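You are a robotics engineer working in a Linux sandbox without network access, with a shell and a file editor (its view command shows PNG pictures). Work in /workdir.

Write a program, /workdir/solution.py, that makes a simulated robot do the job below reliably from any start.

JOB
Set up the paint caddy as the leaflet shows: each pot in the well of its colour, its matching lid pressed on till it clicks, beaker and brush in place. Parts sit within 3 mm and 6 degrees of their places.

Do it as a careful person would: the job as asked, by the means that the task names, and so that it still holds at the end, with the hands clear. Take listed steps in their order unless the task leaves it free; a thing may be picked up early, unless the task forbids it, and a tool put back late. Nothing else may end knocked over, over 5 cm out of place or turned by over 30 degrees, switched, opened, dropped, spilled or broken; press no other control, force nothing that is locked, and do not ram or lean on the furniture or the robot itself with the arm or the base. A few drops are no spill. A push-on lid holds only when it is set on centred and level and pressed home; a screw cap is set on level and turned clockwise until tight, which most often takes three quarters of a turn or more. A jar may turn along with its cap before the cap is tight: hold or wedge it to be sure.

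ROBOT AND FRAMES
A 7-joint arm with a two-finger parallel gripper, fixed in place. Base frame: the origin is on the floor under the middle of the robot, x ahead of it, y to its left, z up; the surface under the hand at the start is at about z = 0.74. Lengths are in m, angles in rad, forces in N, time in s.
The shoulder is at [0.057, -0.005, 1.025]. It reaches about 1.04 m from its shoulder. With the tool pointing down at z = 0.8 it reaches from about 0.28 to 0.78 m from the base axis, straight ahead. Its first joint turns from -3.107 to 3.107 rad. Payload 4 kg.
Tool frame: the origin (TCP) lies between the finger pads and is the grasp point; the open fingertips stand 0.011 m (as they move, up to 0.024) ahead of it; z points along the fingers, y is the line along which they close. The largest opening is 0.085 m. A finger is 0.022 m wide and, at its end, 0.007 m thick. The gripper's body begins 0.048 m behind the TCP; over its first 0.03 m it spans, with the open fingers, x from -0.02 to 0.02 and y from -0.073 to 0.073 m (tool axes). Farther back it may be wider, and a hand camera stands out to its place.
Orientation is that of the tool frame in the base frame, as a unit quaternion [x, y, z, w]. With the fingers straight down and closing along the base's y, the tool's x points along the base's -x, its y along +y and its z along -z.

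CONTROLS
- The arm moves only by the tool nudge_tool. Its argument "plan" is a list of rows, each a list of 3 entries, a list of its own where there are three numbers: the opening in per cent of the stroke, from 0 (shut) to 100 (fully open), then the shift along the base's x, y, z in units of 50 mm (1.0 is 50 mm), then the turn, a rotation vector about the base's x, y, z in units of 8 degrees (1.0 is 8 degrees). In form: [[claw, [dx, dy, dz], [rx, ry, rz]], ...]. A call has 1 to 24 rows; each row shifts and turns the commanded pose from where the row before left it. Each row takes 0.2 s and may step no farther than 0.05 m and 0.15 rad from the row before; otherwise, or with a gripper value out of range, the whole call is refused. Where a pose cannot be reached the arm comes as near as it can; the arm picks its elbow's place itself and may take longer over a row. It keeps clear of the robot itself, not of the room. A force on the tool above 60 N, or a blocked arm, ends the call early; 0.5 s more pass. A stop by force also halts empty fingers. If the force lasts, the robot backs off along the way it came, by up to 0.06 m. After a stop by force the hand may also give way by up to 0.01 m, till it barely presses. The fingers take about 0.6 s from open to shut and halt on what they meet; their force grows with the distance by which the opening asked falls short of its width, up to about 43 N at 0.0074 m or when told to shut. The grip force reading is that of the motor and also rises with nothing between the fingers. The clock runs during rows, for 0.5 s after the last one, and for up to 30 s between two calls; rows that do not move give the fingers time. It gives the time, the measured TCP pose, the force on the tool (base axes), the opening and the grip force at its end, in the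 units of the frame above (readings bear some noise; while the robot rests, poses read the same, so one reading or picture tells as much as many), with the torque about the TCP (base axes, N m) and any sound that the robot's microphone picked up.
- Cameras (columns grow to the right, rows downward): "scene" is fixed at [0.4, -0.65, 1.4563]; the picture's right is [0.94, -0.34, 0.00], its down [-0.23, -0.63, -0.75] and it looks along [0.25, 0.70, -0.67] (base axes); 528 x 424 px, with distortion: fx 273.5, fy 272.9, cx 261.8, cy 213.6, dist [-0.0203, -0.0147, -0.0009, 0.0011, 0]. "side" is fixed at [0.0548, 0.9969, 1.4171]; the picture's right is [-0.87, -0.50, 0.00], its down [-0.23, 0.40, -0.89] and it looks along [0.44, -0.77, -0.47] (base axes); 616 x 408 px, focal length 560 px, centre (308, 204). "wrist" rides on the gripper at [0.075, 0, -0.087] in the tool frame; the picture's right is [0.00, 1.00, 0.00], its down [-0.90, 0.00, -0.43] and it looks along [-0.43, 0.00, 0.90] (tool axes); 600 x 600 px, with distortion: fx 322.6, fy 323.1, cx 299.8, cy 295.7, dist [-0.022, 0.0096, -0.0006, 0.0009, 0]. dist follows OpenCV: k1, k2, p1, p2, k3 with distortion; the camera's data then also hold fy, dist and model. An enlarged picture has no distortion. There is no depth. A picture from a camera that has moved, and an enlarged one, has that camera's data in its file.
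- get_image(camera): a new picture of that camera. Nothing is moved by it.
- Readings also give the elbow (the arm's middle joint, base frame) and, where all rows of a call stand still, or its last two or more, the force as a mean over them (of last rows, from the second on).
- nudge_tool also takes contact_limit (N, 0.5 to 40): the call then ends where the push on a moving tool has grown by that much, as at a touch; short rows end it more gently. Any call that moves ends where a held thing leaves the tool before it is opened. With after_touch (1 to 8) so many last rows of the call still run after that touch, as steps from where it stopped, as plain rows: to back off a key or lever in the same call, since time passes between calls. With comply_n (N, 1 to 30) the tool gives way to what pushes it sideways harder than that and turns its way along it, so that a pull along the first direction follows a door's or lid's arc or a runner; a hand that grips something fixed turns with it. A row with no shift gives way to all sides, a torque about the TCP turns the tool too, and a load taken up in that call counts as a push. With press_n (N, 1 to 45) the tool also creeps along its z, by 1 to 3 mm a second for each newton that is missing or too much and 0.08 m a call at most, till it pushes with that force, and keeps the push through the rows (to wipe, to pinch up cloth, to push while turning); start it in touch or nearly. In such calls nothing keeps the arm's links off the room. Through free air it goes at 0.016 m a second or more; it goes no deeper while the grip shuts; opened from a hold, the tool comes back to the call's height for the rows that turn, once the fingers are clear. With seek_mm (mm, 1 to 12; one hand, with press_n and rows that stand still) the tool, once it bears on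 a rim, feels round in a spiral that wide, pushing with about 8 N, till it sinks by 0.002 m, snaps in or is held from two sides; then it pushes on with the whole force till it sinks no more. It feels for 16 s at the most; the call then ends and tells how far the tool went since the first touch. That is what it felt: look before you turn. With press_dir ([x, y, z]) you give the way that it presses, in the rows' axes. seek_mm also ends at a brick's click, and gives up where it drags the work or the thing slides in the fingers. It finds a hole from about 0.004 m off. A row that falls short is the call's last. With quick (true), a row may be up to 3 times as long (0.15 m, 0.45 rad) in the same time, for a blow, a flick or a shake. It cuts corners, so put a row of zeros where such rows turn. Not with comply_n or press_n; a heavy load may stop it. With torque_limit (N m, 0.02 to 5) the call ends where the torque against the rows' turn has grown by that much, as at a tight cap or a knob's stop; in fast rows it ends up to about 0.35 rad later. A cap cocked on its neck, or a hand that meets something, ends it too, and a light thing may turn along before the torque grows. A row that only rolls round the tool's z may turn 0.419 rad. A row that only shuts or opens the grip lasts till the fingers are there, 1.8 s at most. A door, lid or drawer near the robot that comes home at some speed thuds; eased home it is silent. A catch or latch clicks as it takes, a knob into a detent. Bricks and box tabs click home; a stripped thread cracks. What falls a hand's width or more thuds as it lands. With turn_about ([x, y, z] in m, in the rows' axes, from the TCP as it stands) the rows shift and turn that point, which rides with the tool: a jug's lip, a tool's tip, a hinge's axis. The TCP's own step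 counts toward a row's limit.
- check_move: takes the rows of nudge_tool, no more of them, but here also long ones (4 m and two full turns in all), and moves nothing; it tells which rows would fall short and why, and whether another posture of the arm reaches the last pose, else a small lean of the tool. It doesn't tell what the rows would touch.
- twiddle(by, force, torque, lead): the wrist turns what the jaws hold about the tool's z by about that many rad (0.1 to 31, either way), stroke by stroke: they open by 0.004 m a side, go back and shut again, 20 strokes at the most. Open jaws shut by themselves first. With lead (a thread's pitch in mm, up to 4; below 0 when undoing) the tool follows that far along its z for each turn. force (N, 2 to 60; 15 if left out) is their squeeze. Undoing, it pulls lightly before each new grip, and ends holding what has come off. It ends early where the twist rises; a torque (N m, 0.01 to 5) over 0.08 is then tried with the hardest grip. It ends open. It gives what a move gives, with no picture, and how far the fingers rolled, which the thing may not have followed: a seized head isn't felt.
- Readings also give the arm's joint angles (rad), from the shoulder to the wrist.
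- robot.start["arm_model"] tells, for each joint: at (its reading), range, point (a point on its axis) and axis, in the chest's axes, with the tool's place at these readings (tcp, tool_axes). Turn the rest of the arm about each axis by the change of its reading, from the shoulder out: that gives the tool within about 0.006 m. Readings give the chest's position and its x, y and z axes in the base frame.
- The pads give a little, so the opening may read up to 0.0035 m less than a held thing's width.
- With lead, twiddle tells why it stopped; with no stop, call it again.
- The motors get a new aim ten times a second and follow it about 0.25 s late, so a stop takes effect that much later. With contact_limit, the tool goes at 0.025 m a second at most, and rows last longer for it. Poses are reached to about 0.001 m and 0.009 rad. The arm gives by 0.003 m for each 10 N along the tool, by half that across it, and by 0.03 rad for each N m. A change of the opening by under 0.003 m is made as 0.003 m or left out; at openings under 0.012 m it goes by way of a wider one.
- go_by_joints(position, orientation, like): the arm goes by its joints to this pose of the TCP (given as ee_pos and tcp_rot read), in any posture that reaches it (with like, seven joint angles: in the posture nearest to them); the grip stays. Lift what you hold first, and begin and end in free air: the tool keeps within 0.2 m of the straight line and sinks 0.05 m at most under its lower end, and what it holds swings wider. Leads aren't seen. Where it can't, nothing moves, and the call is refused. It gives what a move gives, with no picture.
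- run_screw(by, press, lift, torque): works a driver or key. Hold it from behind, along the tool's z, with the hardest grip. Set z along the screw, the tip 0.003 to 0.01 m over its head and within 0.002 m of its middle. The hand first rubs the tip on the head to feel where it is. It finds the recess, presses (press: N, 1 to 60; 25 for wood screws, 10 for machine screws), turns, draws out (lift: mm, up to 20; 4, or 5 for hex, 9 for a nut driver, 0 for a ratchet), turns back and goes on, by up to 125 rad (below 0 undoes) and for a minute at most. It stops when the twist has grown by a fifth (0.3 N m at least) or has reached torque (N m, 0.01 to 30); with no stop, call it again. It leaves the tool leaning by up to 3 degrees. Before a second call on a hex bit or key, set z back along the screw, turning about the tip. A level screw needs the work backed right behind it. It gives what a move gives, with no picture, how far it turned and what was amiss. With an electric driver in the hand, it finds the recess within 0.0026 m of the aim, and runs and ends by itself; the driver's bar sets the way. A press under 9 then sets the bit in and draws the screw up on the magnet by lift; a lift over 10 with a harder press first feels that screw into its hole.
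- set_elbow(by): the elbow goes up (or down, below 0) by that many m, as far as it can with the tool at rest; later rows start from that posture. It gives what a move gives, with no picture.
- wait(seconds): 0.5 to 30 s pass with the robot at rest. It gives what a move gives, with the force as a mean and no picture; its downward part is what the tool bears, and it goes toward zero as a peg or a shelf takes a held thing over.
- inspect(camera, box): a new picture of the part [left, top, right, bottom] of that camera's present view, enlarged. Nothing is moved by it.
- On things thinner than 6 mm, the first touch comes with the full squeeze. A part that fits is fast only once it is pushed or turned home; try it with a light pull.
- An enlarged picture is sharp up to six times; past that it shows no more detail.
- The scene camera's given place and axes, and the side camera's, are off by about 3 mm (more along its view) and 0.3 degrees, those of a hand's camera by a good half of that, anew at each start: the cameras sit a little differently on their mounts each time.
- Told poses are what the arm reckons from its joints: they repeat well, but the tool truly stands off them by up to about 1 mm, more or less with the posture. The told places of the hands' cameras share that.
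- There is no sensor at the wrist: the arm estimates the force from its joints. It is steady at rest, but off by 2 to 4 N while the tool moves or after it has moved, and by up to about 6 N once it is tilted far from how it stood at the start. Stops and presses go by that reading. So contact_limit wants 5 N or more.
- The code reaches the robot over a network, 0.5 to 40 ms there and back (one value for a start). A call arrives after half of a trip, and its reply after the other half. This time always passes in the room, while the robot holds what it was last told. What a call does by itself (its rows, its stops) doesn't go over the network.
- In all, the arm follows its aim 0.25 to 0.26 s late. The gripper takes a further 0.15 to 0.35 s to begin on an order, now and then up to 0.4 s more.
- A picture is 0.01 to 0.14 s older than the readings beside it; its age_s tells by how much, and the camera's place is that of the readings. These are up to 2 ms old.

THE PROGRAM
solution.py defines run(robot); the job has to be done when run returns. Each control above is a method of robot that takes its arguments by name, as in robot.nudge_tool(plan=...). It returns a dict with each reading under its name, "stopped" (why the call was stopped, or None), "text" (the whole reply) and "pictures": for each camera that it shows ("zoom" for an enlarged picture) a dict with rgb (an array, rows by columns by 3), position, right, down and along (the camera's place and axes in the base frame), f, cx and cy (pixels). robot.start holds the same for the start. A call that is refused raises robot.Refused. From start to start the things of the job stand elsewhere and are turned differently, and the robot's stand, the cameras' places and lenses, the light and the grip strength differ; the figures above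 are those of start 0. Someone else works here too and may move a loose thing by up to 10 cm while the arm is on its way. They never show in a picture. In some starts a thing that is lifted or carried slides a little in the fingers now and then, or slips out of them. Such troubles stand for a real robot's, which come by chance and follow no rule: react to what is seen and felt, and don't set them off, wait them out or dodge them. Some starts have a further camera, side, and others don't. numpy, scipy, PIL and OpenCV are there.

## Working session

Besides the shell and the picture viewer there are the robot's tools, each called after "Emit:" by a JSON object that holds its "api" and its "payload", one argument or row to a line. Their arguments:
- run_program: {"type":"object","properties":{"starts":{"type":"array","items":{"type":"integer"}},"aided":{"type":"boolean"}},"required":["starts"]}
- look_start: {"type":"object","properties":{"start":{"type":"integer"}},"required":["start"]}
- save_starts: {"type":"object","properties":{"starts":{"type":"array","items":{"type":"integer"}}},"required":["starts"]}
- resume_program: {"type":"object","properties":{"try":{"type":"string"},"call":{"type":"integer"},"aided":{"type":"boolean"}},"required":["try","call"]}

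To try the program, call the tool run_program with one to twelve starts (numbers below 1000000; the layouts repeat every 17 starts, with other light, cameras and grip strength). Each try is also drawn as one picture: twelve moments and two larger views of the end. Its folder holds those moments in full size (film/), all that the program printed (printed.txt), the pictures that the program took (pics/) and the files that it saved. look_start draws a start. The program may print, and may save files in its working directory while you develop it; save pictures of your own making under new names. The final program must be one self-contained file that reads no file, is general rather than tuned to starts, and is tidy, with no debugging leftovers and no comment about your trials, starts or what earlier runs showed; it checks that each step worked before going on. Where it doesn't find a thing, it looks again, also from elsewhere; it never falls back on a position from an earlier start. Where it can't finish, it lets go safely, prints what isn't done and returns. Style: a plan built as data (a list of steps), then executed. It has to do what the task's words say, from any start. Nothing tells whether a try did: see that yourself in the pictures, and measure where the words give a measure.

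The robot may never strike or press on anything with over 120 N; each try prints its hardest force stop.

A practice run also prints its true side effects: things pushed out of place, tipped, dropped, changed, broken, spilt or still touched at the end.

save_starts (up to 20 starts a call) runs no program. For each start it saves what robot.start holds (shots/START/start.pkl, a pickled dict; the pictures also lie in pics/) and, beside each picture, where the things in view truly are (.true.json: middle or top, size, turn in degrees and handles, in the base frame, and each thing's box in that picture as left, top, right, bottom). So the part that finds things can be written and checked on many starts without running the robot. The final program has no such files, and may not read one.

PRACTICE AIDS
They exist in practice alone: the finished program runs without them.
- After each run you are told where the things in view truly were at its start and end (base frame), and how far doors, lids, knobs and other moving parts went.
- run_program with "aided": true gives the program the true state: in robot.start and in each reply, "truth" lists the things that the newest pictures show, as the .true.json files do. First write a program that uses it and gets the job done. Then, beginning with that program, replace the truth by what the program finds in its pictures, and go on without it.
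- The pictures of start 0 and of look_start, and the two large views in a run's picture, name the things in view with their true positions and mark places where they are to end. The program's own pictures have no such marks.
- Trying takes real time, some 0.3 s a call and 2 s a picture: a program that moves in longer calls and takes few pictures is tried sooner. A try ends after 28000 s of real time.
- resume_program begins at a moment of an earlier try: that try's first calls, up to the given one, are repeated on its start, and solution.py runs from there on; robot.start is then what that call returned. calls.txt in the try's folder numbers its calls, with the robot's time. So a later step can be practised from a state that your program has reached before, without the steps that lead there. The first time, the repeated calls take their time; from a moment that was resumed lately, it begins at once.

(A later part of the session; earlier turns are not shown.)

```bash
cd /workdir && ls && wc -l parts/* && cat build.sh && cat parts/a_model.py
```

```text
bench.pkl
bench.py
build.sh
c1.py
c2.py
c3.py
c4.py
c5.py
c6.py
col_runs.pkl
col_shots.pkl
cols.pkl
dev.py
ed.py
ev.py
fall.pkl
gains.pkl
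lg.sh
mkbench.py
mkfall.py
montage.py
mounts.pkl
parts
pics
probe_lib.py
qs.py
replay.py
rgbs.pkl
runs
shots
sol_dev.py
solution.py
start0
summ.py
t1.py
t10.py
t11.py
t12.py
t13.py
t14.py
t15.py
t16.py
t17.py
t18.py
t19.py
t2.py
t20.py
t21.py
t22.py
t3.py
t4.py
t5.py
t6.py
t7.py
t8.py
t9.py
tints.pkl
v
vis.py
  259 parts/a_model.py
  657 parts/b_vision.py
  173 parts/c_arm.py
  245 parts/d_scene.py
   26 parts/drop.txt
  479 parts/e_job.py
   87 parts/z_dev.py
 1926 total
#!/bin/bash
cd /workdir
if [ "$1" = final ]; then cat parts/[a-y]*.py > solution.py; else cat parts/*.py > solution.py; fi
if [ "$1" = drop ]; then echo "$2" >> solution.py; cat parts/drop.txt >> solution.py; fi
python3 -c "import ast;ast.parse(open('solution.py').read())" && python3 -c "import solution" && wc -l solution.py
"""Set up the paint caddy as its leaflet shows.

The hand camera surveys the table. Each part is then picked, measured in the
fingers against the caddy, put in its place and checked. The plan is a list of
steps in the leaflet's order. Lengths are in m, angles in rad, forces in N.
"""
from contextlib import suppress
from copy import copy
from dataclasses import dataclass, field, replace
from functools import cached_property, lru_cache
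from itertools import combinations_with_replacement

import cv2
import numpy as np
from scipy.optimize import least_squares, linear_sum_assignment
from scipy.spatial.transform import Rotation

# --------------------------------------------------------------------------
# The parts
# --------------------------------------------------------------------------

X, Y, UP = np.eye(3)
TABLE = 0.740

CADDY_HALF = np.array([0.135, 0.085])
CADDY_TOP = TABLE + 0.032
RING_RADIUS, WELL_RADIUS, WELL_DEPTH = 0.0285, 0.0198, 0.018
RECESS, RECESS_RADIUS, RECESS_DEPTH = (0.095, 0.017), 0.0258, 0.018
WELLS = [(x, y) for y in (0.050, -0.016) for x in (-0.099, -0.035, 0.029)]
CRADLES = [(-0.030, -0.072), (0.030, -0.072)]
CRADLE_TOP, BRUSH_REST = TABLE + 0.048, TABLE + 0.044
LID_SEAT = CADDY_TOP - WELL_DEPTH + 0.0375
FLOORS = TABLE, CADDY_TOP - WELL_DEPTH, CADDY_TOP
SHEET_WIDTH, SHEET_HEIGHT, SHEET_LEAN, STAND_DEPTH = 0.42, 0.265, 0.134, 0.193
PAINTS = ("turmeric", "paprika", "cinnamon", "spinach", "beetroot", "charcoal")


@dataclass(frozen=True)
class Shape:
    """A round part, in coordinates along its axis from its middle.

    grip: how far below its middle the fingertips reach when it stands. entry: how
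    far it sinks into its place. play: how much of that it may fall short. wall: the
    span of the painted cylinder. neck: (radius, span) of a white or shiny part.
    circles: (radius, place on the axis, the side from which it shows, whitening
    outward, or along the axis at a joint, as +1, -1 or 0 for any edge).
    """
    radius: float
    length: float
    grip: float
    entry: float
    play: float
    wall: tuple
    neck: tuple
    circles: tuple


SHAPES = {
    "pot": Shape(0.019, 0.046, 0.002, WELL_DEPTH, 0.008, (-0.020, 0.011), (0.016, (0.016, 0.022)), (
        (0.0141, 0.0230, "face", 1), (0.0141, 0.0185, "inside", 1), (0.0164, 0.0140, "front", -1),
        (0.0162, 0.0220, "far", -1), (0.0162, 0.0228, "back", 0), (0.0180, 0.0135, "back", 0),
        (0.0190, -0.0210, "steep", 0), (0.0170, -0.0230, "flat", 0))),
    "lid": Shape(0.0197, 0.0135, 0.0047, 0.0085, 0.005, (-0.006, 0.005), (), (
        (0.0185, 0.0067, "front", 0), (0.0197, 0.0053, "far", 0), (0.0197, 0.0053, "back", 0),
        (0.0197, -0.0067, "near", 0), (0.0197, -0.0067, "far", 0), (0.0168, -0.0067, "face", 0))),
    "beaker": Shape(0.025, 0.062, -0.003, RECESS_DEPTH, 0.008, (-0.029, 0.030), (), (
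        (0.0230, 0.0310, "face", 1), (0.0250, 0.0310, "front", -1), (0.0250, 0.0310, "far", 0),
        (0.0250, 0.0310, "back", 0), (0.0245, -0.0300, "near", 0), (0.0245, -0.0300, "far", 0))),
    "brush": Shape(0.0069, 0.150, 0.005, 0.010, 0.008, (-0.070, 0.034), (0.006, (0.038, 0.050)), (
        (0.0066, 0.0350, "joint", 1), (0.0063, 0.0520, "joint", -1), (0.0050, -0.0750, "rim", 0))),
}


@dataclass
class Thing:
    """A loose part: its middle, and its axis toward mouth, top or bristles."""
    kind: str
    centre: np.ndarray
    axis: np.ndarray = field(default_factory=UP.copy)
    paint: str = ""
    score: float = 0.0
    colour: np.ndarray = None

    @property
    def shape(self):
        return SHAPES[self.kind]

    @property
    def name(self):
        return f"{self.paint} {self.kind}".strip()

    @property
    def colour_name(self):
        return self.paint or self.kind

    @property
    def half_height(self):
        rise = min(abs(self.axis[2]), 1.0)
        return rise * self.shape.length / 2 + np.sqrt(1 - rise**2) * self.shape.radius

    @property
    def bottom(self):
        return self.centre[2] - self.half_height

    @property
    def plumb(self):
        """Whether its axis is about vertical, either way up."""
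        return abs(self.axis[2]) > 0.98

    @property
    def grip(self):
        """How far below its middle the fingertips are to reach."""
        return self.shape.grip if abs(self.axis[2]) > 0.7 else min(0.010, self.shape.radius - 0.002)

    def span(self, across=Y):
        """Its width between fingers that close along a direction."""
        return self.shape.length if abs(self.axis @ across) > 0.7 else 2 * self.shape.radius

    def on(self, floor):
        return replace(self, centre=self.centre + (floor - self.bottom) * UP)

    def moved(self, rotation, shift):
        return replace(self, centre=rotation @ self.centre + shift, axis=rotation @ self.axis)

    def hull(self):
        """Points on the two end circles of the enclosing cylinder."""
        ends = np.array([-0.5, 0.5])[:, None, None] * self.shape.length * self.axis
        return (self.centre + ends + self.shape.radius * spokes(self.axis, 12)).reshape(-1, 3)

    def distance(self, points):
        along = (points - self.centre) @ self.axis
        across = norm(points - self.centre - along[..., None] * self.axis)
        return gap(np.abs(along) - self.shape.length / 2, across - self.shape.radius)


class Axes:
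    """Conversions for anything that has a position and a rotation."""

    def world(self, points):
        return np.asarray(points, float) @ self.rotation.T + self.position

    def local(self, points):
        return (np.asarray(points, float) - self.position) @ self.rotation

    def carried(self, thing):
        return thing.moved(self.rotation, self.position)

    def relative(self, thing):
        return thing.moved(self.rotation.T, self.local(np.zeros(3)))


@dataclass(frozen=True)
class Frame(Axes):
    """The place and heading of the caddy or the leaflet; lift is a height error."""
    x: float
    y: float
    yaw: float
    lift: float = 0.0
    score: float = 0.0

    @property
    def position(self):
        return np.array([self.x, self.y, self.lift])

    @cached_property
    def rotation(self):
        return turn(UP * self.yaw)


def norm(vectors):
    return np.linalg.norm(vectors, axis=-1)


def unit(vectors):
    return vectors / np.maximum(norm(vectors), 1e-12)[..., None]


def wrap(angle):
    return (angle + np.pi) % (2 * np.pi) - np.pi


def turn(rotation_vector):
    return Rotation.from_rotvec(rotation_vector).as_matrix()


def level(angle):
    """The horizontal unit vector of a heading."""
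    return np.stack([np.cos(angle), np.sin(angle), np.zeros_like(angle)], -1)


def heading(vector):
    return np.arctan2(vector[..., 1], vector[..., 0])


def angle_between(a, b):
    return np.arccos(np.clip(np.sum(a * b, -1), -1, 1))


def spokes(axis, count):
    """Unit vectors all round an axis."""
    first = unit(np.cross(axis, X if abs(axis[0]) < 0.8 else Y))
    angles = np.linspace(0, 2 * np.pi, count, endpoint=False)[:, None]
    return np.cos(angles) * first + np.sin(angles) * np.cross(axis, first)


def gap(*excess):
    """Signed distance to a solid from the excesses over its bounding faces."""
    excess = np.stack(excess, -1)
    return norm(np.maximum(excess, 0)) + np.minimum(excess.max(-1), 0)


def corners(xs, ys, zs):
    return np.array([[x, y, z] for x in xs for y in ys for z in zs], float)


# --------------------------------------------------------------------------
# The hand's shape, in the tool frame
# --------------------------------------------------------------------------

STROKE = 0.085
CAMERA = np.array([0.075, 0.0, -0.087])
CAMERA_AXES = turn(-0.4445 * Y) @ turn(np.pi / 2 * UP)
PAD_HALF = 0.011
PALM = corners((-0.020, 0.020), (-0.040, 0.040), (-0.056, -0.085))


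def fingertip(opening):
    """How far the fingertips stand ahead of the TCP at an opening."""
    swing = -0.103 + opening / 2 / 0.057
    return 0.0243 - 0.057 * (1 - np.sqrt(1 - swing**2))


def finger_blocks(opening):
    """Convex blocks, each given by eight corners, that enclose the fingers."""
    tip, half = fingertip(opening), opening / 2
    sections = [(PAD_HALF, half, half + 0.007, tip),
                (PAD_HALF, half, half + 0.011, tip - 0.030),
                (0.018, half + 0.001, half + 0.024, tip - 0.041),
                (0.020, 0.006, half / 2 + 0.046, -0.062)]
    blocks = []
    for side in (-1, 1):
        quads = [corners((-w, w), (side * a, side * b), (z,)) for w, a, b, z in sections]
        blocks += [np.vstack(pair) for pair in zip(quads, quads[1:])]
    return blocks


@lru_cache
def hand_points(opening):
    """Points on the fingers, the camera, the hand's body and the wrist."""
    points = []
    for block in finger_blocks(opening):
        for quad in (block[:4], (block[:4] + block[4:]) / 2):
            points += [quad, (quad[:2] + quad[2:]) / 2]
    across = np.linspace(-0.045, 0.045, 6)
    points += [corners((-0.03, 0, 0.03), across, (-0.058,)),
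               corners((-0.06, -0.045, 0.045, 0.063, 0.082, 0.10), across, (-0.072,)),
               corners((-0.06, 0.10), across, (-0.125,))]
    points += [0.05 * spokes(UP, 10) + z * UP for z in (-0.16, -0.22, -0.30)]
    return np.vstack(points)
```

```bash
cd /workdir && cat parts/b_vision.py
```

```text
# --------------------------------------------------------------------------
# Pictures and edge fitting
# --------------------------------------------------------------------------

class View:
    """One picture from the hand camera, with a mask of what is hidden in it."""

    def __init__(self, picture, tool):
        self.picture = picture
        self.eye, self.axes = tool.world(CAMERA), tool.rotation @ CAMERA_AXES
        self.image = cv2.GaussianBlur(picture["rgb"].astype(np.float32), (0, 0), 0.8)
        self.clear = np.ones(self.image.shape[:2], np.float32)

    def corrected(self, error):
        """A copy whose camera is shifted and turned in its own axes."""
        view = copy(self)
        view.eye, view.axes = self.eye + self.axes @ error[:3], self.axes @ turn(error[3:])
        return view

    def balanced(self, gain):
        """A copy with its colour channels scaled, in which burnt-out white stays white."""
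        view = copy(self)
        view.image = np.minimum(self.image * gain, 255 * gain.min()).astype(np.float32)
        return view

    def project(self, points):
        picture = self.picture
        local = (np.asarray(points, float) - self.eye) @ self.axes
        depth = np.maximum(local[..., 2], 1e-3)
        x, y = np.clip(local[..., 0] / depth, -2, 2), np.clip(local[..., 1] / depth, -2, 2)
        k1, k2, p1, p2, k3 = picture.get("dist", np.zeros(5))
        r2 = x * x + y * y
        gain = 1 + r2 * (k1 + r2 * (k2 + r2 * k3))
        x, y = (x * gain + 2 * p1 * x * y + p2 * (r2 + 2 * x * x),
                y * gain + 2 * p2 * x * y + p1 * (r2 + 2 * y * y))
        return np.stack([picture["cx"] + picture["f"] * x,
                         picture["cy"] + picture.get("fy", picture["f"]) * y], -1)

    def pixels_per_metre(self, point):
        return self.picture["f"] / max((point - self.eye) @ self.axes[:, 2], 0.02)

    def sample(self, pixels, layer=None):
        """Colours at an array of pixels, rows by columns by two."""
        layer = self.image if layer is None else layer
        return cv2.remap(layer, pixels.astype(np.float32), None, cv2.INTER_LINEAR)

    def shows(self, pixels):
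        return self.sample(pixels, self.clear) > 0.99

    def colours(self, points):
        """The colours of those points that aren't hidden."""
        pixels = self.project(points).reshape(1, -1, 2)
        return self.sample(pixels)[self.shows(pixels)]

    def without(self, blocks, margin=0.001):
        """A copy in which the given convex solids count as hidden."""
        view = copy(self)
        view.clear = self.clear.copy()
        for block in blocks:
            if np.min((block - self.eye) @ self.axes[:, 2]) > 0.005:
                hull = cv2.convexHull(np.round(self.project(block)).astype(np.int32))
                edge = int(2 * margin * self.pixels_per_metre(block.mean(0))) + 1
                cv2.fillConvexPoly(view.clear, hull, 0)
                cv2.polylines(view.clear, [hull], True, 0, edge)
        return view


@dataclass
class Outline:
    """Points on the edges of a model, with the edges' tangents and whitening."""
    points: np.ndarray
    tangents: np.ndarray
    outward: np.ndarray
    whitening: np.ndarray

    @staticmethod
    def of(pieces):
        columns = [[np.broadcast_to(item, piece[0].shape) for item in piece] for piece in pieces]
        points, tangents, outward, whitening = (np.vstack(c) for c in zip(*columns))
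        return Outline(points, tangents, outward, whitening[:, 0])


def thing_outline(thing, eye):
    shape, axis = thing.shape, thing.axis
    radial = spokes(axis, 56 if shape.radius > 0.01 else 32)
    pieces = []
    for radius, place, side, whitening in shape.circles:
        points = thing.centre + place * axis + radius * radial
        near = np.sum(radial * (eye - points), -1) > 0
        facing = unit(eye - points[0]) @ axis * np.sign(place)
        rim, end_on = near != (facing > 0), abs(facing) > 0.55
        keep = {"near": near, "joint": near, "far": ~near & (facing > 0), "back": near & (facing <= 0.3),
                "front": near & (facing > 0.3), "inside": ~near & (facing > 0.3), "rim": rim,
                "face": np.full(len(near), facing > 0.3), "steep": rim & end_on, "flat": rim & ~end_on}[side]
        outward = axis if side == "joint" else radial[keep]
        pieces.append((points[keep], np.cross(axis, radial[keep]), outward, whitening))
    toward = eye - thing.centre - (eye - thing.centre) @ axis * axis
    if norm(toward) > 1.3 * shape.radius:
        share = shape.radius / norm(toward)
        places = np.arange(*shape.wall, 0.003)[:, None]
        for side in (-1, 1):
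            out = share * unit(toward) + side * np.sqrt(1 - share**2) * np.cross(axis, unit(toward))
            pieces.append((thing.centre + places * axis + shape.radius * out, axis, out, 0))
    return Outline.of(pieces)


def caddy_outline(caddy):
    radial = spokes(UP, 48)
    circles = [(well, RING_RADIUS) for well in WELLS] + [(RECESS, RECESS_RADIUS)]
    pieces = [(caddy.world([*place, CADDY_TOP]) + radius * radial, np.cross(UP, radial), radial, 0)
              for place, radius in circles]
    for out, along in ((X, Y), (-X, Y), (Y, X), (-Y, X)):
        half_out, half_along = np.abs(out[:2]) @ CADDY_HALF, along[:2] @ CADDY_HALF
        places = np.arange(0.004 - half_along, half_along, 0.008)[:, None]
        pieces.append((caddy.world(out * half_out + places * along + UP * CADDY_TOP),
                       caddy.rotation @ along, caddy.rotation @ out, 0))
    return Outline.of(pieces)


def find_edges(view, outline, reach, grain=1.0):
    """Search across each outline point, reach grains both ways, for an edge. A grain is so many pixels.

    Returns the points that show, their normals in grains per pixel, the edge
    pixels and a weight from 0 to 1 for how clear each edge is.
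    """
    pixels = view.project(outline.points)
    tangents = unit(view.project(outline.points + 1e-4 * outline.tangents) - pixels)
    normals = tangents[:, ::-1] * [1, -1]
    outward = np.sum(normals * (view.project(outline.points + 1e-4 * outline.outward) - pixels), -1)
    normals *= np.where(outward < 0, -1, 1)[:, None]
    steps = np.arange(-reach - 1, reach + 1.01, 0.5)
    normals, tangents = grain * normals, grain * tangents
    track = pixels[:, None] + steps[:, None] * normals[:, None]
    shown = view.shows(track)
    left, middle, right = (view.sample(track + shift * tangents[:, None]) for shift in (-1.5, 0, 1.5))
    profile = (left + middle + right) / 3
    slope, slant = profile[:, 2:] - profile[:, :-2], (right - left)[:, 1:-1] / 3
    strength = norm(slope) / (0.5 + profile.mean((1, 2))[:, None] / 250)
    wrong_way = outline.whitening[:, None] * slope[..., 2] < 0
    strength[wrong_way | ~shown[:, 2:] | ~shown[:, :-2]] = 0
    before, here, after = strength[:, :-2], strength[:, 1:-1], strength[:, 2:]
    peaks = np.where((here >= before) & (here >= after) & (before * after > 0), here, 0)
    best = np.argmax(np.sqrt(peaks) * np.exp(-0.5 * (steps[2:-2] / reach)**2), 1)
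    rows = np.arange(len(best))
    a, b, c = before[rows, best], here[rows, best], after[rows, best]
    offsets = steps[2:-2][best] + np.clip(0.25 * (c - a) / np.maximum(2 * b - a - c, 1e-6), -0.5, 0.5)
    askew = norm(slant[rows, best + 1]) / (norm(slope[rows, best + 1]) + 1e-6)
    weights = peaks[rows, best]**2 / (peaks[rows, best]**2 + 16) / (1 + (askew / 0.4)**4)
    keep = shown[:, len(steps) // 2]
    return (outline.points[keep], normals[keep] / grain**2,
            (pixels + offsets[:, None] * normals)[keep], weights[keep])


def fit_motion(views, outline_in, pivot, freedoms, reaches, blur=0.0):
    """Move a model rigidly until its outline lies on the pictures' edges.

    outline_in(view, rotation, shift) gives the moved model's outline. Each
    freedom is (shift, turn about pivot), scaled to its likely size. Edges may be
    as soft as blur. Returns the motion, the share of shown points that lie on an
    edge, and their number.
    """
    freedoms = np.array([np.concatenate(f) for f in freedoms], float)
    amounts = np.zeros(len(freedoms))

    def motion():
        shift, spin = np.split(amounts @ freedoms, 2)
        rotation = turn(spin)
        return rotation, pivot + shift - rotation @ pivot

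    for reach in reaches:
        rotation, shift = motion()
        slopes, misses, weights = [], [], []
        for view in views:
            grain = max(1.0, blur * view.pixels_per_metre(pivot))
            pixel_reach = max(1.5, round(2 * reach * view.pixels_per_metre(pivot) / grain) / 2)
            points, normals, found, weight = find_edges(view, outline_in(view, rotation, shift), pixel_reach, grain)
            pixels = view.project(points)
            arms = points - (rotation @ pivot + shift)
            moves = [1e-3 * (f[:3] + np.cross(f[3:], arms)) for f in freedoms]
            slopes.append(np.stack([1e3 * np.sum((view.project(points + m) - pixels) * normals, -1)
                                    for m in moves], -1))
            misses.append(np.sum((found - pixels) * normals, -1))
            weights.append(weight)
        slopes, misses, weights = np.vstack(slopes), np.concatenate(misses), np.concatenate(weights)
        if len(misses) < 12:
            return rotation, shift, 0.0, 0
        step = np.zeros(len(freedoms))
        for spread in (pixel_reach, pixel_reach / 2, pixel_reach / 4, 0, 0):
            trust = weights / (1 + ((misses - slopes @ step) / max(spread, 0.7))**2)**2
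            weighted = slopes.T * trust
            step = np.linalg.solve(weighted @ slopes + np.eye(len(step)), weighted @ misses - amounts)
        amounts += step
    on_edge = weights * (np.abs(misses - slopes @ step) < 1.0)
    return (*motion(), on_edge.mean(), len(on_edge))


def sliding(*directions, size=0.01):
    return [(size * d, np.zeros(3)) for d in directions]


def turning(*axes, size=0.1):
    return [(np.zeros(3), size * a) for a in axes]


def fit_thing(views, thing, freedoms, reaches, blur=0.0):
    def outline_in(view, rotation, shift):
        return thing_outline(thing.moved(rotation, shift), view.eye)

    rotation, shift, score, _ = fit_motion(views, outline_in, thing.centre, freedoms, reaches, blur)
    return replace(thing.moved(rotation, shift), score=score)


def fit_held(view, tool, held):
    """Fit a part in the fingers, in tool axes; it counts as slid only if that suits clearly better."""
    views, (x, y, z) = [view.without([tool.world(PALM)])], tool.rotation.T
    firm = sliding(x, size=0.001) + sliding(y, z, size=0.0003) + turning(y, size=0.005)
    if held.kind == "brush":
        firm += turning(z, size=0.01)
        free, slides = sliding(z, size=0.0005), corners(np.arange(-0.009, 0.01, 0.003), [0], [0])
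    else:
        free, slides = sliding(z, size=0.003), corners((-0.004, 0, 0.004), [0], (0, 0.004, 0.008))
    free += firm + sliding(x, size=0.003) + turning(y, size=0.04)
    seen = fit_thing(views, tool.carried(held), firm, (0.0015, 0.001, 0.0007, 0.0007))
    if seen.score < 0.72:
        guesses = [tool.carried(replace(held, centre=held.centre + slide, axis=turn(Y * dip) @ held.axis))
                   for slide in slides for dip in (-0.15, 0, 0.15)]
        slid = max((fit_thing(views, guess, free, (0.002, 0.001, 0.0007, 0.0007)) for guess in guesses),
                   key=lambda fit: fit.score)
        if slid.score > seen.score + 0.12:
            seen = slid
    return tool.relative(seen)


def fit_caddy(views, caddy, free_height=True, reaches=(0.004, 0.002, 0.001, 0.0007)):
    def moved(rotation, shift):
        x, y, z = rotation @ caddy.position + shift
        return Frame(x, y, caddy.yaw + heading(rotation[:, 0]), z)

    freedoms = sliding(X, Y) + turning(UP) + sliding(UP, size=0.001 if free_height else 1e-6)
    rotation, shift, score, count = fit_motion(
        views, lambda _, *motion: caddy_outline(moved(*motion)),
        caddy.world(UP * CADDY_TOP), freedoms, reaches)
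    return replace(moved(rotation, shift), score=score * min(1, count / 80))


def fit_mount(views, caddies):
    """The hand camera's mounting error, from views of the caddy all round.

    Also returns how far the views still disagree, in units of the arm's own error.
    """
    mount_size, arm_size = np.repeat([0.003, 0.003], 3), np.repeat([0.0004, 0.001], 3)
    edges = [find_edges(view, caddy_outline(caddy), 2) for view, caddy in zip(views, caddies)]

    def misses(unknowns):
        place, mount, arm = unknowns[:3], unknowns[3:9], unknowns[9:].reshape(-1, 6)
        parts = [unknowns[3:]]
        for view, caddy, (points, normals, found, weights), own in zip(views, caddies, edges, arm):
            view = view.corrected(mount * mount_size + own * arm_size)
            pixels = view.project(Frame(*place).world(caddy.local(points)))
            miss = np.sum((pixels - found) * normals, -1)
            parts.append(weights * np.arcsinh(2 * miss) / 2)
        return np.concatenate(parts)

    first = np.r_[caddies[0].x, caddies[0].y, caddies[0].yaw, np.zeros(6 + 6 * len(views))]
    unknowns = least_squares(misses, first, x_scale="jac").x
    return unknowns[3:9] * mount_size, np.abs(unknowns[9:]).max()


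# --------------------------------------------------------------------------
# Finding things in plan views
# --------------------------------------------------------------------------

class Plan:
    """A grid over part of the table, onto which pictures are laid flat."""

    CELL = 0.0015

    def __init__(self, low, high, cell=CELL):
        self.low, self.cell = np.array(low[:2], float), cell
        axes = [np.arange(a, b, cell) for a, b in zip(low[:2], high[:2])]
        self.grid = np.stack(np.meshgrid(*axes), -1)

    @staticmethod
    def around(point, half):
        return Plan(point[:2] - half, point[:2] + half)

    def fuse(self, views, height, respond):
        """Average respond(image, shown) -> (answers, weight) over the views."""
        points = np.dstack([self.grid, np.full(self.grid.shape[:2], height)])
        total, weights = None, np.zeros(self.grid.shape[:2], np.float32)
        for view in views:
            rows, columns = np.nonzero(view.shows(view.project(points[::8, ::8])))
            if len(rows) == 0:
                continue
            part = np.s_[8 * rows.min():8 * rows.max() + 8, 8 * columns.min():8 * columns.max() + 8]
            pixels = view.project(points[part])
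            shown = cv2.erode(view.shows(pixels).astype(np.float32), np.ones((5, 5)))
            answers, weight = respond(view.sample(pixels), shown)
            if total is None:
                total = np.zeros((len(answers), *weights.shape), np.float32)
            total[(slice(None), *part)] += answers
            weights[part] += weight
        return None if total is None else total / np.maximum(weights, 0.8)

    def peaks(self, answer, least, spacing, count):
        size = int(spacing / self.cell) * 2 + 1
        rows, columns = np.nonzero((answer >= cv2.dilate(answer, np.ones((size, size)))) & (answer > least))
< truncated lines 310-369 >
...tructuringElement(cv2.MORPH_ELLIPSE, (9, 9)))
    ridge = shown * ridge**2 / (ridge**2 + 30**2)
    ring = ring_kernel(0.0152)[0]
    answer = cv2.filter2D(ridge, -1, ring) - cv2.filter2D(ridge, -1, ring_kernel(0.006)[0]) / 2
    return answer[None], cv2.filter2D(shown, -1, ring)


def find_caddy(views, plan):
    """The likeliest place of the caddy's pattern of rings and holes, or None."""
    answers = plan.fuse(views, CADDY_TOP, round_edges(WELL_RADIUS, RECESS_RADIUS, RING_RADIUS))
    if answers is None:
        return None
    wells = cv2.dilate((answers[0] + answers[2]) / 2, np.ones((3, 3)))
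    recess = cv2.dilate(answers[1], np.ones((3, 3)))
    yaws = np.radians(np.arange(0, 360, 1.5))
    pattern = np.array([[*place, 0] for place in WELLS + [RECESS]])
    pattern = np.einsum("yij,pj->ypi", turn(yaws[:, None] * UP), pattern)[..., :2]
    guesses = []
    for cell in plan.peaks(wells, 0.15, 0.02, 10):
        for anchor in range(len(WELLS)):
            origins = plan.grid[cell] - pattern[:, anchor]
            places = origins[:, None] + pattern
            merit = plan.lookup(wells, places[:, :-1]).sum(1) + plan.lookup(recess, places[:, -1:])[:, 0]
            k = merit.argmax()
            guesses.append(Frame(*origins[k], wrap(yaws[k]), score=merit[k]))
    distinct = []
    for guess in sorted(guesses, key=lambda g: -g.score):
        if all(np.hypot(guess.x - g.x, guess.y - g.y) > 0.01 or abs(wrap(guess.yaw - g.yaw)) > 0.1
               for g in distinct):
            distinct.append(guess)
    fits = [fit_caddy(views, guess, False, (0.005, 0.003, 0.002, 0.001)) for guess in distinct[:4]]
    return max(fits, key=lambda f: f.score, default=None)


def find_sheet(views):
    """The middle of the leaflet's lower edge, heading away from its face, or None."""
    def white(image, shown):
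        least = image.min(-1)
        return (shown * (least > 0.78 * image.max(-1)) * (least > 110))[None], shown

    plan = Plan((-0.3, -1.1), (1.15, 1.1), 0.005)
    answer = plan.fuse(views, TABLE + 0.004, white)
    edges, yaws = plan.bars(answer[0], np.radians(np.arange(0, 360, 2.5)), SHEET_WIDTH,
                            [(0.010, 0.010)], [(-0.015, 0.015)])
    facing = np.sum(level(yaws + np.pi / 2)[..., :2] * unit(plan.grid), -1) > 0.5
    for cell in plan.peaks(edges * facing, 0.25, 0.1, 1):
        return Frame(*plan.grid[cell], yaws[cell] + np.pi / 2, score=edges[cell])
    return None


# --------------------------------------------------------------------------
# Colours, and telling the parts apart
# --------------------------------------------------------------------------

CLEAR, FAIR, FAINT = 0.6, 0.36, 0.2
UNEVEN = 0.135
TABLE_COLOUR = np.array([170.0, 140.0, 100.0])
COLOURS = {  # hue in degrees, strength, paleness; spreads of strength, across the hue and of paleness
    "turmeric": (42, 0.74, -0.06, 0.19, 0.13, 0.09), "paprika": (2, 0.62, -0.03, 0.21, 0.022, 0.10),
    "cinnamon": (15, 0.38, 0.13, 0.13, 0.022, 0.10), "spinach": (107, 0.41, 0.11, 0.14, 0.045, 0.10),
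    "beetroot": (-62, 0.38, 0.10, 0.13, 0.055, 0.10), "charcoal": (-104, 0.06, 0.28, 0.065, 0.065, 0.13),
    "beaker": (-131, 0.40, -0.02, 0.20, 0.035, 0.12), "brush": (16, 0.79, -0.06, 0.12, 0.07, 0.10),
    "white": (40, 0.05, 0.70, 0.25, 0.14, 0.17),
}


def white_balance(views, caddy):
    """The gains that undo the light's colour and strength, judged by the table round the caddy."""
    span = np.arange(-0.3, 0.3, 0.015)
    points = caddy.world(corners(span, span, (TABLE,)))
    return TABLE_COLOUR / np.median(np.vstack([view.colours(points) for view in views]), 0)


def mismatch(colours, name):
    """How many spreads a colour lies from a named one, by measures that glare and shade change little."""
    hue, strength, paleness, *spreads = COLOURS[name]
    red, green, blue = np.moveaxis((colours / 255)**2.2, -1, 0)
    chroma = red - (green + blue) / 2 + 0.866j * (green - blue)
    tint = chroma / np.sqrt(np.abs(chroma) + 1e-9) * np.exp(-1j * np.radians(hue))
    offsets = tint.real - strength, tint.imag, colours.min(-1) / 255 - np.abs(tint) / 2 - paleness
    return np.sqrt(sum((offset / spread)**2 for offset, spread in zip(offsets, spreads)))


def likeness(colours, name):
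    return np.exp(-mismatch(colours, name)**2 / 8)


def read_colour(views, points_for):
    """The usual colour at points_for(eye) over the views, or None if none shows them."""
    seen = []
    for view in views:
        points = points_for(view.eye)
        colours = view.colours(points)
        if len(colours) > len(points) / 3:
            seen.append(np.median(colours, 0))
    return np.median(seen, 0) if seen else None


def band(thing, places, eye):
    """Three rows of points along a part's axis, side by side as the eye sees them."""
    side = thing.shape.radius / 2 * unit(np.cross(thing.axis, eye - thing.centre))
    return thing.centre + np.asarray(places)[:, None] * thing.axis + np.array([-1, 0, 1])[:, None, None] * side


def painted_points(thing, eye):
    """Points at which a part shows its colour to the eye."""
    if thing.kind == "brush" or unit(eye - thing.centre) @ thing.axis < 0.6:
        return band(thing, np.linspace(*thing.shape.wall, 10)[1:-1], eye).reshape(-1, 3)
    radius, place = {"pot": (0.007, 0.018), "lid": (0.012, 0.006), "beaker": (0.016, 0.031)}[thing.kind]
    return thing.centre + place * thing.axis + np.vstack([r * spokes(thing.axis, 12) for r in (radius, radius / 2)])


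def views_of(views, thing):
    return [view for view in views
            if view.shows(view.project(thing_outline(thing, view.eye).points)[None]).mean() > 0.5]


def along_handle(views, brush):
    """The middle of the brush, shifted along its axis till its handle covers the orange that shows."""
    places = np.arange(-0.14, 0.10, 0.001)
    gain = np.zeros(len(places))
    for view in views:
        pixels = view.project(band(brush, places, view.eye))
        gain += view.shows(pixels).all(0) * (likeness(view.sample(pixels), "brush").max(0) - 0.35)
    shifts = np.arange(-0.05, 0.05, 0.001)
    covered = np.abs(places - shifts[:, None] + 0.020) < 0.055
    return brush.centre + shifts[np.argmax(covered @ gain - 50 * np.abs(shifts))] * brush.axis


def lid_vote(view, lid):
    """1 if the view bears out which side of a lid is its even top, -1 if it belies it, else 0."""
    facing = unit(view.eye - lid.centre) @ lid.axis
    face = lid.centre + np.sign(facing) * lid.shape.length / 2 * lid.axis
    pixels = view.project(face + np.linspace(0.011, 0.0172, 8)[:, None, None] * spokes(lid.axis, 32))
    light = np.log(view.sample(pixels) + 20)[:, view.shows(pixels).all(0)]
    if abs(facing) < 0.5 or light.shape[1] < 12:
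        return 0
    return np.sign(facing) * np.sign(UNEVEN - np.median(np.ptp(light, axis=0).mean(-1)))


def examine(views, guess, freedoms=None, reaches=(0.004, 0.002, 0.001)):
    """Fit a part to the views that show it, and read its colour. It keeps its height unless told otherwise."""
    views = views_of(views, guess)
    if not views:
        return replace(guess, score=0.0)
    freedoms = freedoms or sliding(X, Y) + ([] if guess.plumb else turning(UP, size=0.2))
    thing = fit_thing(views, guess, freedoms, reaches, blur=0.0009)
    if thing.kind == "lid" and sum(lid_vote(view, thing) for view in views) < 0:
        thing = fit_thing(views, replace(thing, axis=-thing.axis), freedoms, (0.002, 0.001), blur=0.0009)
    if thing.kind == "brush":
        middle = along_handle(views, thing)
        guesses = [replace(thing, centre=middle + shift * thing.axis) for shift in (-0.005, 0.0, 0.005)]
        thing = max([thing] + [fit_thing(views, guess, freedoms, (0.003, 0.002, 0.001), blur=0.0009)
                               for guess in guesses], key=lambda fit: fit.score)
        ferrule = read_colour(views, lambda eye: band(thing, np.linspace(*thing.shape.neck[1], 6), eye)[1])
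        thing.score *= 0.8 if ferrule is None else mismatch(ferrule, "white") < 2.8
    colour = read_colour(views, lambda eye: painted_points(thing, eye))
    return replace(thing, colour=colour, score=0.0 if colour is None else thing.score)


def merit(thing, paint):
    """How well a sighting suits a part of this paint: above FAIR for a real one."""
    if thing.colour is None or (paint and paint != min(PAINTS, key=lambda name: mismatch(thing.colour, name))):
        return 0.0
    return thing.score - 0.025 * mismatch(thing.colour, paint or thing.kind)**2


def brush_guesses(views, plan):
    """Places and headings at which an orange bar lies on the table."""
    def orange(image, shown):
        return (shown * likeness(image, "brush"))[None], shown

    height = TABLE + SHAPES["brush"].radius
    answer = plan.fuse(views, height, orange)
    if answer is None:
        return []
    bars, yaws = plan.bars(answer[0], np.radians(np.arange(0, 180, 7.5)), 0.11,
                           [(0, 0.006)], [(-0.014, 0.004), (0.014, 0.004)])
    return [Thing("brush", np.array([*plan.grid[cell], height]) + 0.020 * axis, axis)
            for cell in plan.peaks(bars, 0.08, 0.04, 3) for axis in (level(yaws[cell]), -level(yaws[cell]))]


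def find_things(views, plan, kind):
    """The matches for a kind of part that rests on the table in the usual way."""
    shape = SHAPES[kind]
    if kind == "brush":
        guesses = brush_guesses(views, plan)
    else:
        respond = white_rims if kind == "pot" else round_edges(shape.radius - 0.001)
        answer = plan.fuse(views, TABLE + shape.length - 0.001, respond)
        cells = [] if answer is None else plan.peaks(answer[0], 0.2, 0.015, 24)
        guesses = [Thing(kind, np.array([*plan.grid[cell], 0.0])).on(TABLE) for cell in cells]
    return [thing for thing in (examine(views, guess) for guess in guesses) if thing.score > FAINT]


def read_rings(views, caddy):
    """The paint of each well's ring, in the order of WELLS."""
    colours = [read_colour(views, lambda _: caddy.world([*well, CADDY_TOP]) + 0.0245 * spokes(UP, 24))
               for well in WELLS]
    if any(colour is None for colour in colours):
        return None
    _, order = linear_sum_assignment([[mismatch(c, paint) for paint in PAINTS] for c in colours])
    return [PAINTS[k] for k in order]


# --------------------------------------------------------------------------
# Finding a part that has fallen, however it lies
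# --------------------------------------------------------------------------

def standing_out(view, name):
    """How much each pixel is of a named colour and unlike most of the picture; 0 where hidden."""
    levels = (np.log2(view.image + 16) * 4).astype(int).clip(16, 35) - 16
    bins = np.ravel_multi_index(np.moveaxis(levels, -1, 0), (20, 20, 20))
    shares = np.bincount(bins.ravel(), view.clear.ravel(), 20**3) / view.clear.sum()
    return (view.clear * likeness(view.image, name) / (1 + shares[bins] / 0.015)).astype(np.float32)


def colour_cover(views, part):
    """A function of middles and axes that tells how well such poses cover the part's colours."""
    shape = part.shape
    bands = [(part.colour_name, shape.radius, shape.wall, 36)] + ([("white", *shape.neck, 12)] if shape.neck else [])
    layers = [[standing_out(view, name) for view in views] for name, *_ in bands]

    def cover(centres, axes):
        first = unit(np.cross(axes, [0.3, 0.5, 0.8]))
        frames = np.stack([first, np.cross(axes, first), axes], 1)
        total = 0.0
        for (_, radius, span, count), band_layers in zip(bands, layers):
            coil = 0.8 * radius * level(2.4 * np.arange(count)) + np.linspace(*span, count)[:, None] * UP
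            pixels = [view.project(centres[:, None] + coil @ frames) for view in views]
            covered = sum(view.sample(p, layer) for view, p, layer in zip(views, pixels, band_layers))
            shown = sum(view.sample(p, view.clear) for view, p in zip(views, pixels))
            total += (covered / (shown + 0.7)).sum(1)
        return total
    return cover


def fallen_guesses(views, plan, part):
    """Rough poses for a part, by hill climbing from the patches of its colour."""
    def patches(image, shown):
        size = (int(part.shape.radius / plan.cell) + 2,) * 2
        return cv2.blur(shown * image, size)[None], cv2.blur(shown, size)

    marked, seeds = [copy(view) for view in views], []
    for view in marked:
        view.image = standing_out(view, part.colour_name)
    for height in TABLE + np.arange(0.01, 0.08, 0.015):
        answer = plan.fuse(marked, height, patches)
        seeds += [] if answer is None else [[*plan.grid[c], height] for c in plan.peaks(answer[0], 0.1, 0.02, 8)]
    if not seeds:
        return []
    random, cover = np.random.default_rng(0), colour_cover(views, part)
    centres = np.repeat(seeds, 20, 0)
    axes = unit(random.normal(size=centres.shape))
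    values = cover(centres, axes)
    for stride in np.geomspace(0.008, 0.001, 70):
        new_centres = centres + stride * random.normal(size=centres.shape)
        new_axes = unit(axes + 2 * stride / max(part.shape.length, 0.04) * random.normal(size=axes.shape))
        new_values = cover(new_centres, new_axes)
        better = (new_values > values) & (np.abs(new_centres[:, 2] - TABLE - 0.045) < 0.041)
        centres[better], axes[better], values[better] = new_centres[better], new_axes[better], new_values[better]
    guesses = []
    for k in np.argsort(-values):
        near = [guess for guess in guesses if norm((guess.centre - centres[k])[:2]) < 0.03]
        if len(guesses) < 24 and len(near) < 5 and all(abs(guess.axis @ axes[k]) < 0.95 for guess in near):
            guesses.append(replace(part, centre=centres[k], axis=axes[k]))
    return guesses


def settled(views, thing):
    """A freely fitted part, set plumb or level on the table or the caddy if that suits about as well."""
    options = [replace(thing, score=thing.score - 0.08)]
    for axis in (np.sign(thing.axis[2]) * UP, unit(thing.axis * [1, 1, 0])):
        exact = replace(thing, axis=axis)
        if axis @ thing.axis > 0.98:
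            options += [examine(views, exact.on(floor)) for floor in FLOORS if abs(exact.bottom - floor) < 0.008]
    return max(options, key=lambda option: merit(option, thing.paint))


def find_fallen(views, plan, part):
    """The fair matches for a part in any pose and at any height, the best first."""
    found = []
    for guess in fallen_guesses(views, plan, part):
        for axis in (guess.axis, -guess.axis) + (() if part.kind == "brush" else (UP, -UP)):
            freedoms = sliding(X, Y, UP) + turning(*spokes(axis, 4)[:2], size=0.3)
            thing = examine(views, replace(guess, axis=axis), freedoms, (0.005, 0.004, 0.003, 0.002, 0.001))
            if merit(thing, part.paint) > FAIR:
                found.append(settled(views, thing))
    return sorted(found, key=lambda thing: -merit(thing, part.paint))
```

```bash
cd /workdir && sed -n 305,372p parts/b_vision.py; cat parts/c_arm.py
```

```text
        return None if total is None else total / np.maximum(weights, 0.8)

    def peaks(self, answer, least, spacing, count):
        size = int(spacing / self.cell) * 2 + 1
        rows, columns = np.nonzero((answer >= cv2.dilate(answer, np.ones((size, size)))) & (answer > least))
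        order = np.argsort(-answer[rows, columns])[:count]
        return [(rows[k], columns[k]) for k in order]

    def bars(self, answer, yaws, length, inside, outside):
        """The best contrast between two sets of strips at each cell, and its yaw.

        Strips are (offset to the left of the yaw, half width).
        """
        size = int(0.55 * length / self.cell) + 2
        y, x = np.mgrid[-size:size + 1, -size:size + 1] * self.cell
        best, best_yaw = np.full(answer.shape, -1.0, np.float32), np.zeros(answer.shape)
        for yaw in yaws:
            along, left = x * np.cos(yaw) + y * np.sin(yaw), y * np.cos(yaw) - x * np.sin(yaw)
            plus, minus = (sum((np.abs(along) < length / 2) & (np.abs(left - offset) < half)
                               for offset, half in strips) for strips in (inside, outside))
            contrast = cv2.filter2D(answer, -1, (plus / plus.sum() - minus / minus.sum()).astype(np.float32))
            best_yaw[contrast > best] = yaw
            best = np.maximum(best, contrast)
        return best, best_yaw

    def lookup(self, answer, points):
        cells = (points[..., :2] - self.low) / self.cell
        flat = cv2.remap(answer, cells.reshape(len(cells), -1, 2).astype(np.float32), None, cv2.INTER_LINEAR)
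        return flat.reshape(points.shape[:-1])


def edge_field(image, shown):
    """Edge direction as a doubled angle, with a strength that saturates at 1."""
    dx = cv2.Sobel(image, cv2.CV_32F, 1, 0, scale=0.125)
    dy = cv2.Sobel(image, cv2.CV_32F, 0, 1, scale=0.125)
    xx, yy, xy = (dx * dx).sum(-1), (dy * dy).sum(-1), (dx * dy).sum(-1)
    gain = shown / (xx + yy + (3 + image.mean(-1) / 30)**2)
    return (xx - yy) * gain, 2 * xy * gain


def ring_kernel(radius):
    """A thin ring of unit sum, and the angle of each of its cells."""
    size = int(radius / Plan.CELL) + 2
    y, x = np.mgrid[-size:size + 1, -size:size + 1]
    ring = np.maximum(0, 1 - np.abs(np.hypot(x, y) - radius / Plan.CELL))
    return (ring / ring.sum()).astype(np.float32), np.arctan2(y, x).astype(np.float32)


def round_edges(*radii):
    """A response to circular edges of the given radii."""
    def respond(image, shown):
        cosine, sine = edge_field(image, shown)
        answers = []
        for radius in radii:
            ring, angle = ring_kernel(radius)
            answers.append(cv2.filter2D(cosine, -1, ring * np.cos(2 * angle))
                           + cv2.filter2D(sine, -1, ring * np.sin(2 * angle)))
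        return np.array(answers), cv2.filter2D(shown, -1, ring)
    return respond


def white_rims(image, shown):
    """A response to the white neck of an open pot."""
    blue = image[..., 2]
    ridge = blue - cv2.morphologyEx(blue, cv2.MORPH_OPEN, cv2.getStructuringElement(cv2.MORPH_ELLIPSE, (9, 9)))
    ridge = shown * ridge**2 / (ridge**2 + 30**2)
    ring = ring_kernel(0.0152)[0]
    answer = cv2.filter2D(ridge, -1, ring) - cv2.filter2D(ridge, -1, ring_kernel(0.006)[0]) / 2


# --------------------------------------------------------------------------
# The arm
# --------------------------------------------------------------------------

SHOULDER = np.array([0.057, -0.005, 1.025])
UPPER_ARM, FOREARM, WRIST = 0.4208, 0.3143, 0.3095
DOWNWARD = np.diag([1.0, -1.0, -1.0])
MOST_TWIST = 2.7


class Setback(Exception):
    """Something went wrong that another attempt may mend."""


class NotFound(Setback):
    """A search of the whole table came to nothing."""


@dataclass(frozen=True)
class Pose(Axes):
    """A tool pose, with the camera's side of the hand facing along yaw.

    The fingers point down, swung toward that side by pitch and sideways by roll.
    """
    position: np.ndarray
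    yaw: float
    pitch: float = 0.0
    roll: float = 0.0

    @staticmethod
    def of(reading):
        rotation = Rotation.from_quat(reading["tcp_rot"]) * Rotation.from_matrix(DOWNWARD)
        yaw, roll, dip = rotation.as_euler("ZXY")
        return Pose(np.array(reading["ee_pos"], float), yaw, -dip, roll)

    @staticmethod
    def of_polar(radius, bearing, height, twist, pitch, roll=0.0):
        position = SHOULDER + radius * level(bearing) + (height - SHOULDER[2]) * UP
        return Pose(position, bearing + twist, pitch, roll)

    @cached_property
    def rotation(self):
        return Rotation.from_euler("ZXY", [self.yaw, self.roll, -self.pitch]).as_matrix() @ DOWNWARD

    @property
    def bearing(self):
        return heading(self.position - SHOULDER)

    @property
    def twist(self):
        return wrap(self.yaw - self.bearing)

    @property
    def polar(self):
        radius = norm((self.position - SHOULDER)[:2])
        return np.array([radius, self.bearing, self.position[2], self.twist, self.pitch, self.roll])

    @cached_property
    def posture(self):
        """With the elbow up: the wrist's distance from the shoulder, its bend and its twist."""
        wrist = self.world(-WRIST * UP) - SHOULDER
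        span = norm(wrist)
        corner = np.arccos(np.clip((FOREARM**2 + span**2 - UPPER_ARM**2) / (2 * FOREARM * span), -1, 1))
        rise = np.arcsin(wrist[2] / span) - corner
        forearm = np.cos(rise) * level(heading(wrist)) + np.sin(rise) * UP
        return span, angle_between(forearm, self.rotation[:, 2]), wrap(self.yaw - heading(wrist))

    @property
    def reach(self):
        """What the arm has to spare here, as a length; below 0 out of reach."""
        span, bend, twist = self.posture
        return min(0.725 - span, span - 0.255, 0.2 * (1.98 - bend), 0.1 * (MOST_TWIST - abs(twist)))

    def shifted(self, shift):
        return replace(self, position=self.position + shift)

    def raised(self, height):
        return self.shifted(height * UP)

    def back(self, distance):
        return self.shifted(-distance * self.rotation[:, 2])

    def at_height(self, height):
        return self.raised(height - self.position[2])

    def step_to(self, other):
        return other.position - self.position, Rotation.from_matrix(other.rotation @ self.rotation.T).as_rotvec()


def swing(start, stop, shares, inset=0.0):
    """Poses on the way round the shoulder, drawn in by inset at the middle."""
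    first, last = start.polar, stop.polar
    return [Pose.of_polar(*(first + share * (last - first) - inset * np.sin(np.pi * share) * np.eye(6)[0]))
            for share in shares]


class Arm:
    """Moves the tool from its measured pose, and looks through the hand camera."""

    def __init__(self, robot):
        self.robot = robot
        self.claw = 100.0
        self.mount_error = np.zeros(6)
        self.colour_gain = np.ones(3)
        self.clicked = False
        self.note(robot.start)

    def note(self, reading):
        self.pose = Pose.of(reading)
        self.width = reading["gripper_width"]
        self.push = reading["contact_force"][2]
        self.joints = reading["joint angles"]
        self.clicked |= any(word in str(reading.get("heard")) for word in ("snap", "click"))

    def send(self, steps, **limits):
        """Run (shift, turn) steps. Returns why the arm stopped early, or None."""
        rows = [[self.claw, (shift / 0.05).tolist(), (np.degrees(spin) / 8).tolist()] for shift, spin in steps]
        for first in range(0, len(rows), 24):
            reading = self.robot.nudge_tool(plan=rows[first:first + 24], **limits)
            self.note(reading)
            if reading["stopped"]:
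                return reading["stopped"]
        return None

    def move(self, *stops, inset=0.0):
        """Go smoothly through free air, easing in and out of each stop; more gently with a load."""
        poses, speed = [self.pose], 0.7 if self.claw == 0 else 1.0
        for stop in stops:
            trial = swing(poses[-1], stop, np.linspace(0, 1, 9), inset)
            rows = 8 / speed * max(max(norm(shift) / 0.03, norm(spin) / 0.093)
                                   for shift, spin in map(Pose.step_to, trial, trial[1:]))
            shares = np.linspace(0, 1, int(rows) + 2)[1:]
            poses += swing(poses[-1], stop, shares**2 * (3 - 2 * shares), inset)
        why = self.send(map(Pose.step_to, poses, poses[1:]))
        if why:
            raise Setback(f"the arm was {why}")
        shift, spin = self.pose.step_to(stops[-1])
        if norm(shift) > 0.01 or norm(spin) > 0.1:
            raise Setback("the arm fell short")

    def feel(self, stop, limit=8.0, pace=0.004):
        """Go slowly in a straight line. Returns True if a touch ended the move."""
        shift, spin = self.pose.step_to(stop)
        count = int(max(norm(shift) / pace, norm(spin) / 0.03)) + 1
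        return self.send([(shift / count, spin / count)] * count, contact_limit=limit) is not None

    def grip(self, opening):
        self.claw = float(np.clip(100 * opening / STROKE, 0, 100))
        self.wait()

    def wait(self, rows=1):
        self.send([(np.zeros(3), np.zeros(3))] * rows)

    @property
    def tangled(self):
        """Whether the elbow has swung far out or the wrist has turned over."""
        return abs(self.joints[2]) > 1.1 or abs(self.joints[4]) > 1.4 or self.joints[5] < 0.1

    def unwind(self, pose):
        """Go to a pose by the joints, into the plain posture with the elbow up."""
        self.note(self.robot.go_by_joints(
            position=pose.position.tolist(), orientation=Rotation.from_matrix(pose.rotation).as_quat().tolist(),
            like=[float(pose.bearing), 0.3, 0.0, 1.6, 0.0, 1.0, 0.0]))

    def look(self):
        """A picture from the hand camera, with nothing masked."""
        picture = self.robot.get_image(camera="wrist")["pictures"]["wrist"]
        return View(picture, self.pose).corrected(self.mount_error).balanced(self.colour_gain)

    def past_hand(self, view):
        return view.without([self.pose.world(block) for block in finger_blocks(self.width) + [PALM]], 0.0015)
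```

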